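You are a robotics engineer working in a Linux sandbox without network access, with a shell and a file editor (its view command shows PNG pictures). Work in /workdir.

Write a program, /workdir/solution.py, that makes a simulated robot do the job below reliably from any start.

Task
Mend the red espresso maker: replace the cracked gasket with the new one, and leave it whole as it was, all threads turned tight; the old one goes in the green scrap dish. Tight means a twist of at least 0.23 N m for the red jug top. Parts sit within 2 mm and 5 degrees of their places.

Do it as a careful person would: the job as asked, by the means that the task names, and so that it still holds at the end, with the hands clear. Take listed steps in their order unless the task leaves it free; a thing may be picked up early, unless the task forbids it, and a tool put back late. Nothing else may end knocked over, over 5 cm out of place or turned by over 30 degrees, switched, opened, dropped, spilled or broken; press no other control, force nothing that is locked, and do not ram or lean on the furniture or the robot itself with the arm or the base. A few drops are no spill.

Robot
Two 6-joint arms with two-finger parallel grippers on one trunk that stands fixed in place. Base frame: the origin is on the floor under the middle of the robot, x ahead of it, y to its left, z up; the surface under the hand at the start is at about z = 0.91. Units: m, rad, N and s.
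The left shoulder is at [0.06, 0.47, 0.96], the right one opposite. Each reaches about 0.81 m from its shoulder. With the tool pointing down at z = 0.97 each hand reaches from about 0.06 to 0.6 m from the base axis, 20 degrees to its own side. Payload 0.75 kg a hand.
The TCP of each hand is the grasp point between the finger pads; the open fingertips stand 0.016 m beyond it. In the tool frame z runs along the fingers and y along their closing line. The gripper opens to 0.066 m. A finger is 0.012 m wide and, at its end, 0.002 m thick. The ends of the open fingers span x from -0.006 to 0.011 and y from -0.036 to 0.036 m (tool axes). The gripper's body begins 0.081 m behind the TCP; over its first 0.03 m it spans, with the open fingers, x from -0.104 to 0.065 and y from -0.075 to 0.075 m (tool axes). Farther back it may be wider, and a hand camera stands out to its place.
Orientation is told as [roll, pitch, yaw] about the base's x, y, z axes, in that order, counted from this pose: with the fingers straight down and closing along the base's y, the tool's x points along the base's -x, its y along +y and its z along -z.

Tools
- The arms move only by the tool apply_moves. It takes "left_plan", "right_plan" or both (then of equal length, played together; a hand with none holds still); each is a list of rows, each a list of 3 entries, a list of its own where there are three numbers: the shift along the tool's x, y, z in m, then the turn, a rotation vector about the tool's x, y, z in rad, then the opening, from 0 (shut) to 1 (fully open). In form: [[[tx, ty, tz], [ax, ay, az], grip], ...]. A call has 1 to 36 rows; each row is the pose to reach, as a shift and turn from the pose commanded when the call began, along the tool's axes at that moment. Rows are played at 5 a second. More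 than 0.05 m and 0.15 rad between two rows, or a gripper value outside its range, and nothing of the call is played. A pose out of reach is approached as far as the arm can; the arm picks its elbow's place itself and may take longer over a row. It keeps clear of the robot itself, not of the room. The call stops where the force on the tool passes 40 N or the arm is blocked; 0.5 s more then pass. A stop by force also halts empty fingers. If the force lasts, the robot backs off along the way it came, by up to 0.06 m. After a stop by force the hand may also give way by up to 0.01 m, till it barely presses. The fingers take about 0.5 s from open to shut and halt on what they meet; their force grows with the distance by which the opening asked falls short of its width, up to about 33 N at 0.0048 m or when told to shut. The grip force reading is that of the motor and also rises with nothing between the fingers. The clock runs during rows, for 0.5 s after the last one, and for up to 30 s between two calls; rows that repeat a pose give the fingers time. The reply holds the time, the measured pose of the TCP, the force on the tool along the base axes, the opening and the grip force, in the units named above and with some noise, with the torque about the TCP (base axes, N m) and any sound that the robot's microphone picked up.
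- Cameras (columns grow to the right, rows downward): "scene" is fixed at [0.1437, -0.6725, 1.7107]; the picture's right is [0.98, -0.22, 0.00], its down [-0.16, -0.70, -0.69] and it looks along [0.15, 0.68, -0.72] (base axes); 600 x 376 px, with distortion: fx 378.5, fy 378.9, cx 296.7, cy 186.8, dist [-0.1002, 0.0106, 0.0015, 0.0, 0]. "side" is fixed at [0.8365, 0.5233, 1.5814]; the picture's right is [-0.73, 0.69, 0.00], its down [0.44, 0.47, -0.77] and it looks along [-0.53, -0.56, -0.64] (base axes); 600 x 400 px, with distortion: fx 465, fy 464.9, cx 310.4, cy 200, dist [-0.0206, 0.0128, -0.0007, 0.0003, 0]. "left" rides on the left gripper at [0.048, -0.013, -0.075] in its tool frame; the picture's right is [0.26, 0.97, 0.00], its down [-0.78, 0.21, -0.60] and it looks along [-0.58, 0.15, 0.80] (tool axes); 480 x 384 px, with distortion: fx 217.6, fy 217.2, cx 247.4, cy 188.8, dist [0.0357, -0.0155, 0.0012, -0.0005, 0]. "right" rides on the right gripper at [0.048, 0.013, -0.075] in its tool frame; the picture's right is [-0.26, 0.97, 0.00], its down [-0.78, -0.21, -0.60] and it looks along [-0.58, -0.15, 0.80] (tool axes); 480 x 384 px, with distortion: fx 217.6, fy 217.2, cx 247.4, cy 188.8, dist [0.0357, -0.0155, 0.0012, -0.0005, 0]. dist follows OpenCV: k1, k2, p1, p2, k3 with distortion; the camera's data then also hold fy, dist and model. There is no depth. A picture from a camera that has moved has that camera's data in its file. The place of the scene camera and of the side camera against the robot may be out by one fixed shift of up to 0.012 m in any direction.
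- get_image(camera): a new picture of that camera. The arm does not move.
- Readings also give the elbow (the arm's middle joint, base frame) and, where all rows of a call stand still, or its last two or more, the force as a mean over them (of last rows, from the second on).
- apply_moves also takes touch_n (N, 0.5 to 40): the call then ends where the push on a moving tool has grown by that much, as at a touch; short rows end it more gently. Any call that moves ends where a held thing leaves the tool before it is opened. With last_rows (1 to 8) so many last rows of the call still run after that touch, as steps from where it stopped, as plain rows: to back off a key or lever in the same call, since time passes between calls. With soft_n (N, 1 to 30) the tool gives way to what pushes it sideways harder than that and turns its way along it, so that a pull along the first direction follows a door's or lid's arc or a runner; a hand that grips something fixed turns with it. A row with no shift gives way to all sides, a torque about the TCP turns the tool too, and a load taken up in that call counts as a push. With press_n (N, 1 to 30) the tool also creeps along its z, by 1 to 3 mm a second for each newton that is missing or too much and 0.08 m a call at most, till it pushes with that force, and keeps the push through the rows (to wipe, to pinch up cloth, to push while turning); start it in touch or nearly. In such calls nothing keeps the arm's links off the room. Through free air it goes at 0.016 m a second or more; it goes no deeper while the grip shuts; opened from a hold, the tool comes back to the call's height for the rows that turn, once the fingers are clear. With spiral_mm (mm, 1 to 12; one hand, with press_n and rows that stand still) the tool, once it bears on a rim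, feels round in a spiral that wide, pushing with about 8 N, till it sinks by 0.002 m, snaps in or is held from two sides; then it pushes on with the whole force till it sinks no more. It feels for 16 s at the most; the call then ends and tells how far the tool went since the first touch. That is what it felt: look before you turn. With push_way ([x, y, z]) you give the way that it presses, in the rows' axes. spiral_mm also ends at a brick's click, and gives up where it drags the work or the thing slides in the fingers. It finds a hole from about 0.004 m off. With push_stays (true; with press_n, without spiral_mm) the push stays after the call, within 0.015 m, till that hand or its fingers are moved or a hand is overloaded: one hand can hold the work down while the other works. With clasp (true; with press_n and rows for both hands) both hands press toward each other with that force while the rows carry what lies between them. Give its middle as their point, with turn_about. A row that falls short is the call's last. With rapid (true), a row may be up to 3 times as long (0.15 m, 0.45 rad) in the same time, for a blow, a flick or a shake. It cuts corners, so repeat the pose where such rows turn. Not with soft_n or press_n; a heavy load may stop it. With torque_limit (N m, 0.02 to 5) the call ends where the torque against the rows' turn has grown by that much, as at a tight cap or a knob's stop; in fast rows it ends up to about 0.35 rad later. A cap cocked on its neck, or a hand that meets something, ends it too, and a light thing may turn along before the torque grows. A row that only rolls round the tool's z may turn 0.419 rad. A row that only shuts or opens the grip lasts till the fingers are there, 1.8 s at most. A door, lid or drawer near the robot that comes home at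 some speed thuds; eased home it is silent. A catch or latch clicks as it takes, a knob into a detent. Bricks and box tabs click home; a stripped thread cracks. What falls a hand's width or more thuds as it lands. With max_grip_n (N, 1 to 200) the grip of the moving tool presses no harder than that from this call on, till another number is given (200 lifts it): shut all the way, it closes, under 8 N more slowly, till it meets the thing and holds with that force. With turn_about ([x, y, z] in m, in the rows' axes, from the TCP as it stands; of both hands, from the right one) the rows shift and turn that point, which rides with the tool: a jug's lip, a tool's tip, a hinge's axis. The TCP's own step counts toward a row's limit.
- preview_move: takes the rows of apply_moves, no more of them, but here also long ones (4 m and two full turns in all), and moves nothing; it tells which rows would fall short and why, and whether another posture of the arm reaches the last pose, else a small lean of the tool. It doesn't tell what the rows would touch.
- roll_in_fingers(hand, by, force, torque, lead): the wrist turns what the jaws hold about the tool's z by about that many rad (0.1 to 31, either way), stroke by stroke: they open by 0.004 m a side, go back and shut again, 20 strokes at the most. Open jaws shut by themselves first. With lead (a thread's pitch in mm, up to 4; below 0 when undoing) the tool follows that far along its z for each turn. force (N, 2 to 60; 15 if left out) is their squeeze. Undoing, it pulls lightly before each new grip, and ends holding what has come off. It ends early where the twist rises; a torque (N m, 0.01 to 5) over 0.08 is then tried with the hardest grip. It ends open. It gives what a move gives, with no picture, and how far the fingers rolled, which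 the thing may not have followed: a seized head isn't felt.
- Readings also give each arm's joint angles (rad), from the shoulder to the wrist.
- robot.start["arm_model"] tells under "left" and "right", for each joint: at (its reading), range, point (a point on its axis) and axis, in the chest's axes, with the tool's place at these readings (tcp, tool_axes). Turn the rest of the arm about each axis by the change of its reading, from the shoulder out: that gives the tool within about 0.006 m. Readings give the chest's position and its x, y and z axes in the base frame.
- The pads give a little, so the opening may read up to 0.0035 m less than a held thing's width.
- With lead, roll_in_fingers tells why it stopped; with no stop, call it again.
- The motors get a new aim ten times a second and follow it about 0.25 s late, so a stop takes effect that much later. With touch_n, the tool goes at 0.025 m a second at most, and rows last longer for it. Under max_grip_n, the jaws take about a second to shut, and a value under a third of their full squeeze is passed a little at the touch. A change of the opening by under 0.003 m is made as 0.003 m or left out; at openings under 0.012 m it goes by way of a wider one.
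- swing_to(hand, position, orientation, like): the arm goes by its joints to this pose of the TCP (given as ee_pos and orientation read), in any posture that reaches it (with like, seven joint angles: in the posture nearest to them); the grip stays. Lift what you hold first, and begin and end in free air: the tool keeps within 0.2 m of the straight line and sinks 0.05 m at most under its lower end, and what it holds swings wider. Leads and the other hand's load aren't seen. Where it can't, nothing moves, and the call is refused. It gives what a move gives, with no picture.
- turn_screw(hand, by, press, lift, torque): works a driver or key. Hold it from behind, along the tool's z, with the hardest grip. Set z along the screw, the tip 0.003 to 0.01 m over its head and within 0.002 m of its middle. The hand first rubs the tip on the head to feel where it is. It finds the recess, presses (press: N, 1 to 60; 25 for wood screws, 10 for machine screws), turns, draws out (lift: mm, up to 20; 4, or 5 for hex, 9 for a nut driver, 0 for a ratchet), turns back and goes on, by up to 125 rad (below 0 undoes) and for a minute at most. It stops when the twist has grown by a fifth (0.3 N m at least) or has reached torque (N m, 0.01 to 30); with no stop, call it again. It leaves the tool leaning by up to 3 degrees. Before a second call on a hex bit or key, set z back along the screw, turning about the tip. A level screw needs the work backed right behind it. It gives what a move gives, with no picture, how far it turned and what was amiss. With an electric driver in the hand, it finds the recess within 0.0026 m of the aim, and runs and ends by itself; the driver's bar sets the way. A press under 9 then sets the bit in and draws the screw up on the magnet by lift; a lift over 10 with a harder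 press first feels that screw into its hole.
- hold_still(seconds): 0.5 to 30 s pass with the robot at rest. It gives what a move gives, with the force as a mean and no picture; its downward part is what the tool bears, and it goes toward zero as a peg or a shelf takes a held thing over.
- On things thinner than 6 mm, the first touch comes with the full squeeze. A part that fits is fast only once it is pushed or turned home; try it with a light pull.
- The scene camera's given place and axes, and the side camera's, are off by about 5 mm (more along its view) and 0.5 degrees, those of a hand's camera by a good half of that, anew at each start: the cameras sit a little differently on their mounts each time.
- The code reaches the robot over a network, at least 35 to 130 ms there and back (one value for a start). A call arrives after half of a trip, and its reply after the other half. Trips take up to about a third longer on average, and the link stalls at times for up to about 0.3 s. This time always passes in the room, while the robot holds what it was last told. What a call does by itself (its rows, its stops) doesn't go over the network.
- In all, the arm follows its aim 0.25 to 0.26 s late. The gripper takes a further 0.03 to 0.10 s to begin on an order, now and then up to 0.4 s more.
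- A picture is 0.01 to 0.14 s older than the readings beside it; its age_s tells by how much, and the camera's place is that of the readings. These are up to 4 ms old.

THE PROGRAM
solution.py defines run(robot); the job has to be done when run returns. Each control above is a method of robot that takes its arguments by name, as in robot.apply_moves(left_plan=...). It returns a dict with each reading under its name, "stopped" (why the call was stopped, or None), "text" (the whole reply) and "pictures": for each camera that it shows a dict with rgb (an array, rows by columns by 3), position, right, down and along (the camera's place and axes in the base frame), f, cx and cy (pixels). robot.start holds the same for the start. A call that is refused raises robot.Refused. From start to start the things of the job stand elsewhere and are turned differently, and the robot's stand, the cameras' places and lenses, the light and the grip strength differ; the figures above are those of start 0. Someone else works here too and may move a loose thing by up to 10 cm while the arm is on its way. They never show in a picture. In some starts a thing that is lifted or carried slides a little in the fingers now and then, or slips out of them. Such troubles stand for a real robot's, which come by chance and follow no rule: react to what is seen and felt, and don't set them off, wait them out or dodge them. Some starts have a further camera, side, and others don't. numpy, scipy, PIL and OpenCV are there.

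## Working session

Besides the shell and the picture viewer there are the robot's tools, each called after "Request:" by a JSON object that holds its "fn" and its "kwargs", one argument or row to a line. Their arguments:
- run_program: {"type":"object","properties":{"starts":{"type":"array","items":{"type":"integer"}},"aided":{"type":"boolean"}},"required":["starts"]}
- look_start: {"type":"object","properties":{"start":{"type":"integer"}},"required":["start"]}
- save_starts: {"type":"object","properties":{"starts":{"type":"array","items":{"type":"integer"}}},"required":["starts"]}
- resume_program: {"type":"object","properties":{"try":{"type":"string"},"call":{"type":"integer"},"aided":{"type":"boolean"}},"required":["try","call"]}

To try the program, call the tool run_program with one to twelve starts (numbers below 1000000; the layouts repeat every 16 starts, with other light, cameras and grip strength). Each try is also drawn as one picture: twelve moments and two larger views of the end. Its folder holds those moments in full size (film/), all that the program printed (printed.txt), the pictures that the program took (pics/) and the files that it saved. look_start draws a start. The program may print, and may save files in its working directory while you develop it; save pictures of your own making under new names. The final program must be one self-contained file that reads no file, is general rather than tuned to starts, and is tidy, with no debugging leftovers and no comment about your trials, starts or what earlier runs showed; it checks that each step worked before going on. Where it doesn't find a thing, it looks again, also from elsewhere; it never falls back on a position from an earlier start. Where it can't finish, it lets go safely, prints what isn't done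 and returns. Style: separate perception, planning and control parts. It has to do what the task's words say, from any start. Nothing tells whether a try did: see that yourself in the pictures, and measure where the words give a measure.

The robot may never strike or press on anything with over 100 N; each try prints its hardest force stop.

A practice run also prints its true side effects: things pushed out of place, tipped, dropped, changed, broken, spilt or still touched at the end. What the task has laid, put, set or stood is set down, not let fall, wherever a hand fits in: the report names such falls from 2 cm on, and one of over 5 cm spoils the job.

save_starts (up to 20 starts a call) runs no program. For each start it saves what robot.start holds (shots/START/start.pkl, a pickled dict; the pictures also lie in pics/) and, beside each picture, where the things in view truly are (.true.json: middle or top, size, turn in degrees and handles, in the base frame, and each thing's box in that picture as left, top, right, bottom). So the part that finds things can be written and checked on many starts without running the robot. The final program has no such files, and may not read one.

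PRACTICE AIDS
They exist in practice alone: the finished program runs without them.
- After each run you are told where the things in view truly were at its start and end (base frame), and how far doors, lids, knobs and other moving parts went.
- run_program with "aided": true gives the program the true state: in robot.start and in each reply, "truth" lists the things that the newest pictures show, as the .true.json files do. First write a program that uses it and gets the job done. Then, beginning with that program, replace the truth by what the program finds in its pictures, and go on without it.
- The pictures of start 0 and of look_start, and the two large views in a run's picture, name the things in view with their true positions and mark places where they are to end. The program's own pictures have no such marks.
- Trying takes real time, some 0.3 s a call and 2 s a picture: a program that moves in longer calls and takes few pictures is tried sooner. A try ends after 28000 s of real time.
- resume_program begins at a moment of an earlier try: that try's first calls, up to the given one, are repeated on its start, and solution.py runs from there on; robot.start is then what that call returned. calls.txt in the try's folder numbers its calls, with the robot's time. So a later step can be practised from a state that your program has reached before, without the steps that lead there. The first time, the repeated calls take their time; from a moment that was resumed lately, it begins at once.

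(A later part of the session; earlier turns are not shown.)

View /workdir/pics/m.png

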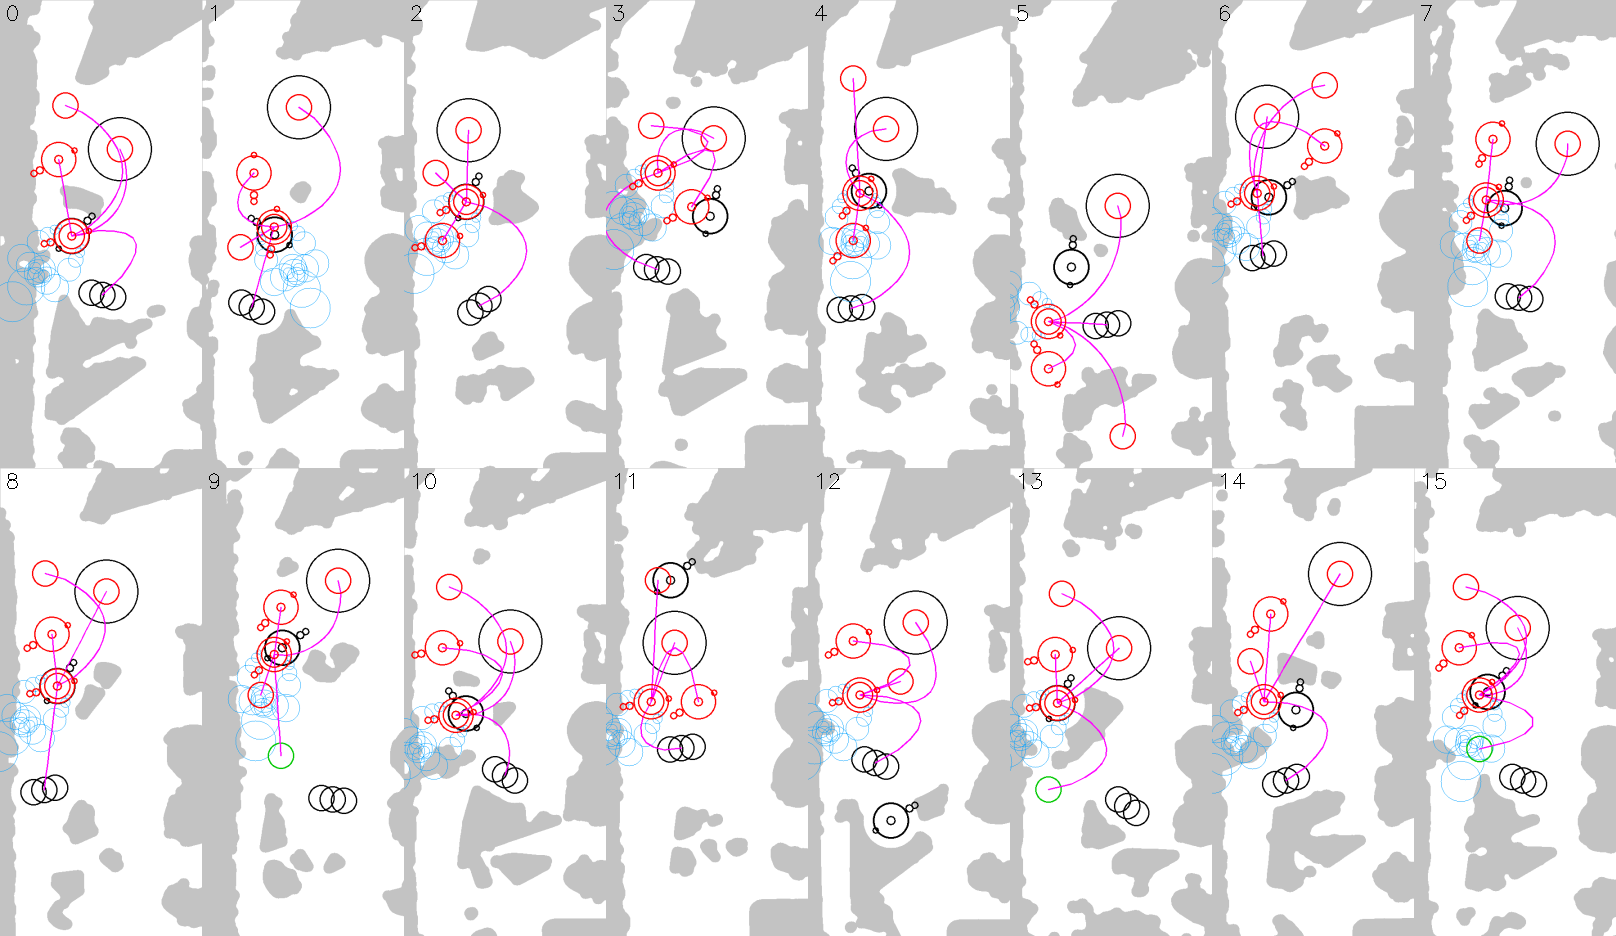

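```bash
cd /workdir; ls; wc -l src/*.py dev/*.py; cat src/a_geometry.py src/b_counter.py
```

```text
dev
pics
runs
shots
solution.py
src
start0
   122 src/a_geometry.py
   313 src/b_counter.py
   356 src/c_things.py
   135 src/c_world.py
   123 src/d_chain.py
   303 src/e_plans.py
   213 src/f_arm.py
    41 dev/base.py
    50 dev/common.py
    11 dev/crank.py
    27 dev/e1.py
    70 dev/e10.py
    19 dev/e11.py
    15 dev/e12.py
    25 dev/e13.py
    33 dev/e14.py
    24 dev/e15.py
    27 dev/e16.py
    26 dev/e17.py
    28 dev/e18.py
    42 dev/e19.py
    24 dev/e2.py
    29 dev/e20.py
    35 dev/e21.py
    45 dev/e22.py
    10 dev/e23.py
    61 dev/e3.py
    33 dev/e4.py
    25 dev/e5.py
    41 dev/e6.py
    68 dev/e7.py
    49 dev/e8.py
    66 dev/e9.py
     9 dev/h1.py
    15 dev/hm.py
    26 dev/hm2.py
    33 dev/hook.py
    25 dev/j1.py
    21 dev/j2.py
    24 dev/k1.py
     7 dev/k2.py
    35 dev/kin.py
    24 dev/lay.py
     3 dev/lib.py
   164 dev/loc.py
    14 dev/mont.py
     8 dev/ov.py
    28 dev/p1.py
    13 dev/p2.py
    51 dev/pl.py
    13 dev/pl2.py
    14 dev/r1.py
    20 dev/r2.py
    10 dev/s1.py
    29 dev/s2.py
     7 dev/s3.py
    19 dev/s4.py
    18 dev/s5.py
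     4 dev/s6.py
    39 dev/sp.py
    10 dev/sv.py
    17 dev/t1.py
    19 dev/t2.py
    16 dev/t3.py
    17 dev/t4.py
    21 dev/t5.py
    31 dev/t6.py
     9 dev/t7.py
    67 dev/t8.py
    12 dev/v1.py
    15 dev/va.py
    31 dev/views.py
  3427 total
import math
from collections import namedtuple

import cv2
import numpy as np
from scipy.ndimage import map_coordinates
from scipy.optimize import least_squares
from scipy.spatial.transform import Rotation

HANDS = ("left", "right")
UP = np.array([0.0, 0.0, 1.0])
COUNTER = 0.91
FULL_OPENING = 0.066
TOOL_DOWN = np.diag([-1.0, 1.0, -1.0])


class Trouble(Exception):
    """A step did not work and could not be made good."""


# ----------------------------------------------------------------------------
# Geometry
# ----------------------------------------------------------------------------

def turn(vector):
    return cv2.Rodrigues(np.asarray(vector, float))[0]


def turn_of(matrix):
    return Rotation.from_matrix(matrix).as_rotvec()


def squared_up(matrix):
    u, _, vt = np.linalg.svd(matrix)
    return u @ vt


def unit(vector):
    return vector / np.maximum(np.linalg.norm(vector, axis=-1, keepdims=True), 1e-12)


def norm(vector):
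    return float(np.linalg.norm(vector))


def wrapped(angle):
    return (angle + math.pi) % (2 * math.pi) - math.pi


def heading(angle):
    return np.array([math.cos(angle), math.sin(angle), 0.0])


def bearing(vector):
    return math.atan2(vector[1], vector[0])


def tool_axes(roll, pitch, yaw):
    return Rotation.from_euler("xyz", [roll, pitch, yaw]).as_matrix() @ TOOL_DOWN


def circle(radius, height, count=72):
    angle = np.linspace(0, 2 * math.pi, count, endpoint=False)
    return np.c_[radius * np.cos(angle), radius * np.sin(angle), np.full(count, height)]


def disc(radius):
    return cv2.getStructuringElement(cv2.MORPH_ELLIPSE, (2 * radius + 1, 2 * radius + 1))


class Pose:
    """A place p and axes R (as columns)."""

    def __init__(self, p, R=None):
        self.p = np.array(p, float)
        self.R = np.eye(3) if R is None else np.array(R, float)

    def __matmul__(self, other):
        return Pose(self.p + self.R @ other.p, self.R @ other.R)

    def inverse(self):
        return Pose(-self.R.T @ self.p, self.R.T)

    def outward(self, points):
        return np.asarray(points) @ self.R.T + self.p

    def inward(self, points):
        return (np.asarray(points) - self.p) @ self.R

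    def shifted(self, shift):
        return Pose(self.p + shift, self.R)

    def nudged(self, step):
        return Pose(self.p + step[:3], turn(step[3:]) @ self.R)

    def step_to(self, other):
        return np.r_[other.p - self.p, turn_of(other.R @ self.R.T)]

    def swung(self, centre, vector):
        r = turn(vector)
        return Pose(centre + r @ (self.p - centre), r @ self.R)

    def spun(self, angle):
        return Pose(self.p, self.R @ turn(UP * angle))

    @property
    def height(self):
        return float(self.p[2] - COUNTER)

    @property
    def yaw(self):
        return bearing(self.R[:, 0])

    @property
    def tilt(self):
        return math.acos(min(1.0, self.R[2, 2]))


def upright(x, y, height=0.0, yaw=0.0):
    return Pose([x, y, COUNTER + height], turn(UP * yaw))


# ----------------------------------------------------------------------------
# Perception: pictures, and where they were taken from
# ----------------------------------------------------------------------------

MAP_ORIGIN = np.array([0.22, -0.50])
MAP_SHAPE = (1140, 660)
MAP_STEP = 0.001
MAP_X, MAP_Y = np.meshgrid((MAP_ORIGIN[0] + MAP_STEP * np.arange(MAP_SHAPE[1])).astype(np.float32),
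                           (MAP_ORIGIN[1] + MAP_STEP * np.arange(MAP_SHAPE[0])).astype(np.float32))


class View:
    """A picture with its lens and the best known pose of its camera."""

    def __init__(self, camera, picture):
        self.camera = camera
        self.rgb = np.asarray(picture["rgb"])[..., :3]
        self.height, self.width = self.rgb.shape[:2]
        self.focal = (float(picture["f"]), float(picture.get("fy", picture["f"])))
        self.centre = (float(picture["cx"]), float(picture["cy"]))
        self.distortion = [float(k) for k in picture.get("dist", [0] * 5)]
        self.told = Pose(picture["position"],
                         squared_up(np.array([picture["right"], picture["down"], picture["along"]]).T))
        self.pose = self.told
        self.located = False
        self.smooth = cv2.GaussianBlur(self.rgb.astype(np.float32), (0, 0), 0.6)
        self.light = self.smooth.mean(2)
        self.level, self.tint = self._counter_colour()
        self.colour = self.smooth / (self.level * np.exp(self.tint))

    def _counter_colour(self):
        """Brightness and colour cast, taken from the bare counter."""
        spots = np.stack([MAP_X[200:1050:4, 80:430:4], MAP_Y[200:1050:4, 80:430:4]], -1).reshape(-1, 2)
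        spots = np.c_[spots, np.full(len(spots), COUNTER)]
        pixels = self.project(spots)[self.shows(spots)].astype(int)
        rgb = self.smooth[pixels[:, 1], pixels[:, 0]] if len(pixels) > 50 else self.smooth[::4, ::4].reshape(-1, 3)
        light = rgb.mean(1) + 1
        cast = np.log((rgb + 1) / light[:, None])
        bare = (light > 0.6 * np.percentile(light, 85)) & (np.abs(cast).max(1) < 0.3)
        if bare.sum() < 20:
            bare[:] = True
        return float(np.median(light[bare])), np.median(cast[bare], 0).astype(np.float32)

    def pixels(self, local):
        depth = np.maximum(local[..., 2], 1e-4)
        x = np.clip(local[..., 0] / depth, -1.7, 1.7)
        y = np.clip(local[..., 1] / depth, -1.7, 1.7)
        k1, k2, p1, p2, k3 = self.distortion
        r2 = x * x + y * y
        gain = 1 + r2 * (k1 + r2 * (k2 + r2 * k3))
        u = x * gain + 2 * p1 * x * y + p2 * (r2 + 2 * x * x)
        v = y * gain + p1 * (r2 + 2 * y * y) + 2 * p2 * x * y
        return np.stack([u * self.focal[0] + self.centre[0], v * self.focal[1] + self.centre[1]], -1)

    def project(self, points):
        return self.pixels(self.pose.inward(points))

    def inside(self, pixels, margin=2):
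        return ((pixels[..., 0] > margin) & (pixels[..., 0] < self.width - 1 - margin)
                & (pixels[..., 1] > margin) & (pixels[..., 1] < self.height - 1 - margin))

    def shows(self, points):
        local = self.pose.inward(points)
        return (np.hypot(local[..., 0], local[..., 1]) < 1.6 * local[..., 2]) & self.inside(self.pixels(local))

    def rays(self, pixels):
        pixels = np.asarray(pixels, float)
        lens = np.array([[self.focal[0], 0, self.centre[0]], [0, self.focal[1], self.centre[1]], [0, 0, 1]])
        flat = cv2.undistortPoints(pixels.reshape(-1, 1, 2), lens, np.array(self.distortion)).reshape(pixels.shape)
        return np.concatenate([flat, np.ones(flat.shape[:-1] + (1,))], -1) @ self.pose.R.T

    def at_height(self, pixels, height):
        rays = self.rays(pixels)
        return self.pose.p + rays * ((COUNTER + height - self.pose.p[2]) / rays[..., 2:])

    def sample(self, image, points):
        pixels = self.project(points)
        return map_coordinates(image, [pixels[..., 1], pixels[..., 0]], order=1, mode="nearest")

    def bare_counter(self):
        """Mask of what has the counter's colour, its small speckles included."""
        colour = cv2.GaussianBlur(self.colour, (0, 0), 0.8) + 0.06
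        light = colour.mean(2)
        tinted = np.abs(np.log(colour / light[..., None])).max(2) > 0.17
        dark = light < 0.5
        large = cv2.morphologyEx((tinted | dark).astype(np.uint8), cv2.MORPH_OPEN, disc(5))
        bright = cv2.morphologyEx((tinted & ~dark).astype(np.uint8), cv2.MORPH_OPEN, disc(1))
        return ((cv2.dilate(large, disc(3)) | cv2.dilate(bright, disc(2))) == 0).astype(np.uint8)

    def speckles(self, blur=1.0):
        """The counter's pattern as seen from straight above: pattern, where it is valid, size of a pixel there."""
        p, R = self.pose.p.astype(np.float32), self.pose.R.astype(np.float32)
        x, y, drop = MAP_X - p[0], MAP_Y - p[1], np.float32(max(p[2] - COUNTER, 0.005))
        local = np.stack([x * R[0, k] + y * R[1, k] - drop * R[2, k] for k in range(3)], -1)
        pixels = self.pixels(local)
        u, v = np.ascontiguousarray(pixels[..., 0]), np.ascontiguousarray(pixels[..., 1])
        depth = np.maximum(local[..., 2], 1e-3)
        size = np.sqrt(depth ** 3 / drop) / self.focal[0] * ((x * x + y * y) / drop ** 2 + 1) ** 0.125
        valid = (self.inside(pixels) & (np.hypot(local[..., 0], local[..., 1]) < 1.6 * local[..., 2]) & (size < 0.006)
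                 & (cv2.remap(self.bare_counter(), u, v, cv2.INTER_NEAREST) > 0)).astype(np.float32)
        grey = cv2.remap(np.log(self.light + 0.1 * self.level), u, v, cv2.INTER_CUBIC)
        ground = cv2.GaussianBlur(grey * valid, (0, 0), 6) / (cv2.GaussianBlur(valid, (0, 0), 6) + 1e-3)
        return cv2.GaussianBlur((grey - ground) * valid, (0, 0), blur) * valid, valid, size


def match_speckles(known, seen, reach, half=16, stride=16, least=0.55):
    """Finds patches of one top view in another; gives their places on the counter in both."""
    side = 2 * half + 1
    usable = ((cv2.blur(seen[1], (side, side)) > 0.85) & (cv2.blur(known[1], (side, side)) > 0.6)
              & (cv2.blur(seen[0] ** 2, (side, side)) > 0.015 ** 2))
    padded, pairs = np.pad(known[0], reach), []
    for y, x in np.argwhere(usable[half:-half:stride, half:-half:stride]) * stride + half:
        score = cv2.matchTemplate(padded[y - half:y + half + 2 * reach + 1, x - half:x + half + 2 * reach + 1],
                                  seen[0][y - half:y + half + 1, x - half:x + half + 1], cv2.TM_CCOEFF_NORMED)
        _, best, _, (i, j) = cv2.minMaxLoc(score)
        if best > least and 0 < i < 2 * reach and 0 < j < 2 * reach:
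            dx = 0.5 * (score[j, i + 1] - score[j, i - 1]) / (2 * best - score[j, i + 1] - score[j, i - 1] + 1e-9)
            dy = 0.5 * (score[j + 1, i] - score[j - 1, i]) / (2 * best - score[j + 1, i] - score[j - 1, i] + 1e-9)
            pairs.append((x + i - reach + dx, y + j - reach + dy, x, y))
    pairs = np.array(pairs).reshape(-1, 4)
    return MAP_ORIGIN + MAP_STEP * pairs[:, :2], MAP_ORIGIN + MAP_STEP * pairs[:, 2:]


def consistent(first, second, tolerance):
    """Keeps the matches that fit one plane."""
    if len(first) >= 10:
        found, keep = cv2.findHomography(second * 1000, first * 1000, cv2.RANSAC, tolerance * 1000, maxIters=3000)
        if found is not None and keep.sum() >= 10:
            return first[keep.ravel() > 0], second[keep.ravel() > 0]
    return first[:0], second[:0]


def on_counter(places):
    return np.c_[places, np.full(len(places), COUNTER)]


def counter_hits(pose, local_rays):
    rays = local_rays @ pose.R.T
    return pose.p[:2] + rays[:, :2] * ((COUNTER - pose.p[2]) / rays[:, 2:])


class CounterMap:
    """A picture of the counter's speckles, made in this run, against which each camera is located."""

    # Stages of a search: reach and half the patch's side in map steps, tolerance in m, blur.
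    WIDEST = ((110, 26, 0.005, 2.0), (20, 20, 0.003, 1.4), (4, 16, 0.0012, 1.0))
    WIDE = ((45, 22, 0.004, 1.5), (10, 18, 0.002, 1.2), (4, 16, 0.0012, 1.0))
    NARROW = ((12, 16, 0.002, 1.0), (4, 14, 0.001, 0.8))

    def __init__(self):
        self.views = []
        self._clear()

    def _clear(self):
        self.total = np.zeros(MAP_SHAPE, np.float32)
        self.weight = np.zeros(MAP_SHAPE, np.float32)

    def _paint(self, view):
        pattern, valid, size = view.speckles(0.7)
        weight = cv2.erode(valid, disc(2)) / (np.maximum(size, 0.0009) * 1000) ** 4
        self.total += pattern * weight
        self.weight += weight
        self.picture = (self.total / (self.weight + 1e-9), (self.weight > 0).astype(np.float32))

    def _repaint(self):
        self._clear()
        for view in self.views:
            self._paint(view)

    def add(self, view):
        view.located = True
        self.views.append(view)
        self._paint(view)

    def locate(self, view, wide=False):
        """Corrects the view's pose; tells whether that worked."""
        guess = view.pose
        for stages in ([self.WIDEST, self.WIDE] if wide else [self.NARROW, self.WIDE]):
            for reach, half, tolerance, blur in stages:
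                known, seen = match_speckles(self.picture, view.speckles(blur), reach, half, half - 2)
                tried = len(known)
                known, seen = consistent(known, seen, tolerance)
                if not len(known):
                    break
                rays = view.pose.inward(on_counter(seen))
                fit = least_squares(
                    lambda step: np.r_[(counter_hits(guess.nudged(step), rays) - known).ravel() / (0.4 * tolerance),
                                       step / np.repeat([0.015, 0.06], 3)],
                    guess.step_to(view.pose), loss="soft_l1", x_scale=np.repeat([0.01, 0.03], 3))
                view.pose = guess.nudged(fit.x)
            if len(known) >= max(25, 0.45 * tried) and norm(view.pose.p - guess.p) < (0.08 if wide else 0.03):
                view.located = True
                return True
            view.pose = guess
        return False

    def adjust(self):
        """Adjusts the poses of all the map's views together, which also levels the map."""
        views = self.views
        tops = [view.speckles() for view in views]
        links = []
        for i in range(len(views)):
            for j in range(i):
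                first, second = consistent(*match_speckles(tops[i], tops[j], 5, 16, 24, 0.6), 0.0012)
                if len(first):
                    column, row = ((second - MAP_ORIGIN) / MAP_STEP).round().astype(int).T
                    spread = 0.0001 + 0.15 * np.hypot(tops[i][2][row, column], tops[j][2][row, column])
                    links.append((i, j, views[i].pose.inward(on_counter(first)),
                                  views[j].pose.inward(on_counter(second)), spread[:, None]))
        trust = np.array([np.repeat([0.012, 0.06] if view.camera in HANDS else [0.008, 0.01], 3) for view in views])

        def misfit(steps):
            steps = steps.reshape(-1, 6)
            poses = [view.told.nudged(step) for view, step in zip(views, steps)]
            parts = [(steps / trust).ravel()]
            for i, j, first, second, spread in links:
                size = ((poses[i].p[2] + poses[j].p[2] - 2 * COUNTER)
                        / (views[i].pose.p[2] + views[j].pose.p[2] - 2 * COUNTER))
                parts.append(((counter_hits(poses[i], first) - counter_hits(poses[j], second)) / spread / size).ravel())
            return np.concatenate(parts)

        fit = least_squares(misfit, np.concatenate([view.told.step_to(view.pose) for view in views]),
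                            loss="soft_l1", x_scale=np.tile(np.repeat([0.01, 0.03], 3), len(views)), max_nfev=12)
        for view, step in zip(views, fit.x.reshape(-1, 6)):
            view.pose = view.told.nudged(step)
        self._repaint()

    def rescale(self, centre, factor):
        for view in self.views:
            view.pose = Pose(centre + factor * (view.pose.p - centre), view.pose.R)
        self._repaint()

    def bare(self):
        """Mask of the map where views from different places show the same speckles, so that nothing stands there."""
        tops, best = [], np.zeros(MAP_SHAPE, np.float32)
        for view in self.views:
            pattern, valid, _ = view.speckles(1.5)
            grey = view.rgb.min(2).astype(np.uint8)
            white = cv2.dilate((grey > 1.22 * cv2.medianBlur(grey, 121)).astype(np.uint8), disc(2))
            pixels = view.project(np.dstack([MAP_X, MAP_Y, np.full_like(MAP_X, COUNTER)])).astype(np.float32)
            tops.append((pattern, valid * (cv2.remap(white, pixels, None, cv2.INTER_NEAREST) == 0)))
        for i, (first, first_valid) in enumerate(tops):
            for second, second_valid in tops[:i]:
                both = first_valid * second_valid
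                share, product, one, two = (cv2.blur(image * both, (21, 21))
                                            for image in (both, first * second, first ** 2, second ** 2))
                likeness = product / np.sqrt((one.clip(0) + 1e-5) * (two.clip(0) + 1e-5))
                best = np.maximum(best, likeness * both * (share > 0.6))
        bare = cv2.morphologyEx((best > 0.75).astype(np.uint8), cv2.MORPH_OPEN, disc(4))
        return cv2.morphologyEx(bare, cv2.MORPH_CLOSE, disc(10))


def strongest_fall(image, pixels, normals, reach, gap=1.0):
    """Along each normal, the place where the image falls most: offset, size of the fall, values before and after."""
    offsets = np.arange(-reach - gap, reach + gap + 0.01, 0.25)
    line = pixels[:, None] + offsets[None, :, None] * normals[:, None]
    values = map_coordinates(image, [line[..., 1], line[..., 0]], order=1, mode="nearest")
    span = int(round(8 * gap))
    fall = values[:, :-span] - values[:, span:]
    offsets = offsets[span // 2:-span // 2]
    best = (fall * (1 - 0.4 * (offsets / reach) ** 2)).argmax(1)
    rows = np.arange(len(pixels))
    peak = fall[rows, best]
    weight = np.maximum(fall - 0.6 * peak[:, None], 0) * (np.abs(offsets - offsets[best][:, None]) < 1.6)
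    found = (weight * offsets).sum(1) / (weight.sum(1) + 1e-9)
    return found, peak, values[rows, best], values[rows, best + span]


# Straight edges of a finger in tool axes, y counted outward from its tip's inner face: from, to, samples.
FINGER_EDGES = (((0.00937, 0.00045, 0.01717), (0.01621, 0.01637, -0.018), np.linspace(0.08, 1, 16)),
                ((-0.00052, 0.0, 0.01604), (0.00937, 0.00045, 0.01717), np.linspace(0.2, 0.8, 5)),
                ((-0.02361, 0.00634, -0.048), (-0.00052, 0.0, 0.01604), np.linspace(0, 0.93, 16)))


def fit_mount(nominal, views):
    """The hand camera's true pose in tool axes, from the fingers' outlines in its own pictures."""
    def outline(view):
        points, ways, sides = [], [], []
        for side in (-1, 1):
            for first, last, shares in FINGER_EDGES:
                first, last = ((np.array(end) + [0, view.opening / 2, 0]) * [1, side, 1] for end in (first, last))
                points += [first + share * (last - first) for share in shares]
                ways += [unit(last - first)] * len(shares)
                sides += [side] * len(shares)
        return np.array(points), np.array(ways), np.array(sides)[:, None]

    step = np.zeros(6)
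    for reach in (25, 25, 12, 6, 4, 3):
        mount, marks = nominal.nudged(step), []
        for view in views:
            points, ways, sides = outline(view)
            pixels = view.pixels(mount.inward(points))
            along = unit(view.pixels(mount.inward(points + 1e-4 * ways)) - pixels)
            normals = np.c_[along[:, 1], -along[:, 0]] * sides
            light = view.colour.max(2)
            offset = strongest_fall(-np.log(light + 0.15), pixels, normals, reach)[0]
            pixels = pixels + offset[:, None] * normals
            offset, _, inner, outer = strongest_fall(-light, pixels, normals, 1.5)
            good = view.inside(pixels, 3) & (outer < 1.5 * inner - 0.08)
            marks.append((view, points[good], (pixels + offset[:, None] * normals)[good], normals[good]))

        def misfit(step):
            mount = nominal.nudged(step)
            parts = [((view.pixels(mount.inward(points)) - pixels) * normals).sum(1) / 0.5
                     for view, points, pixels, normals in marks]
            return np.concatenate(parts + [step / np.repeat([0.003, 0.004], 3)])

        fit = least_squares(misfit, step, loss="cauchy", f_scale=max(1.5, reach / 4), x_scale=0.003)
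        step = fit.x
    good = int((np.abs(fit.fun[:-6]) < 1.5).sum())
    return nominal.nudged(step) if good >= 30 * len(views) else None
```

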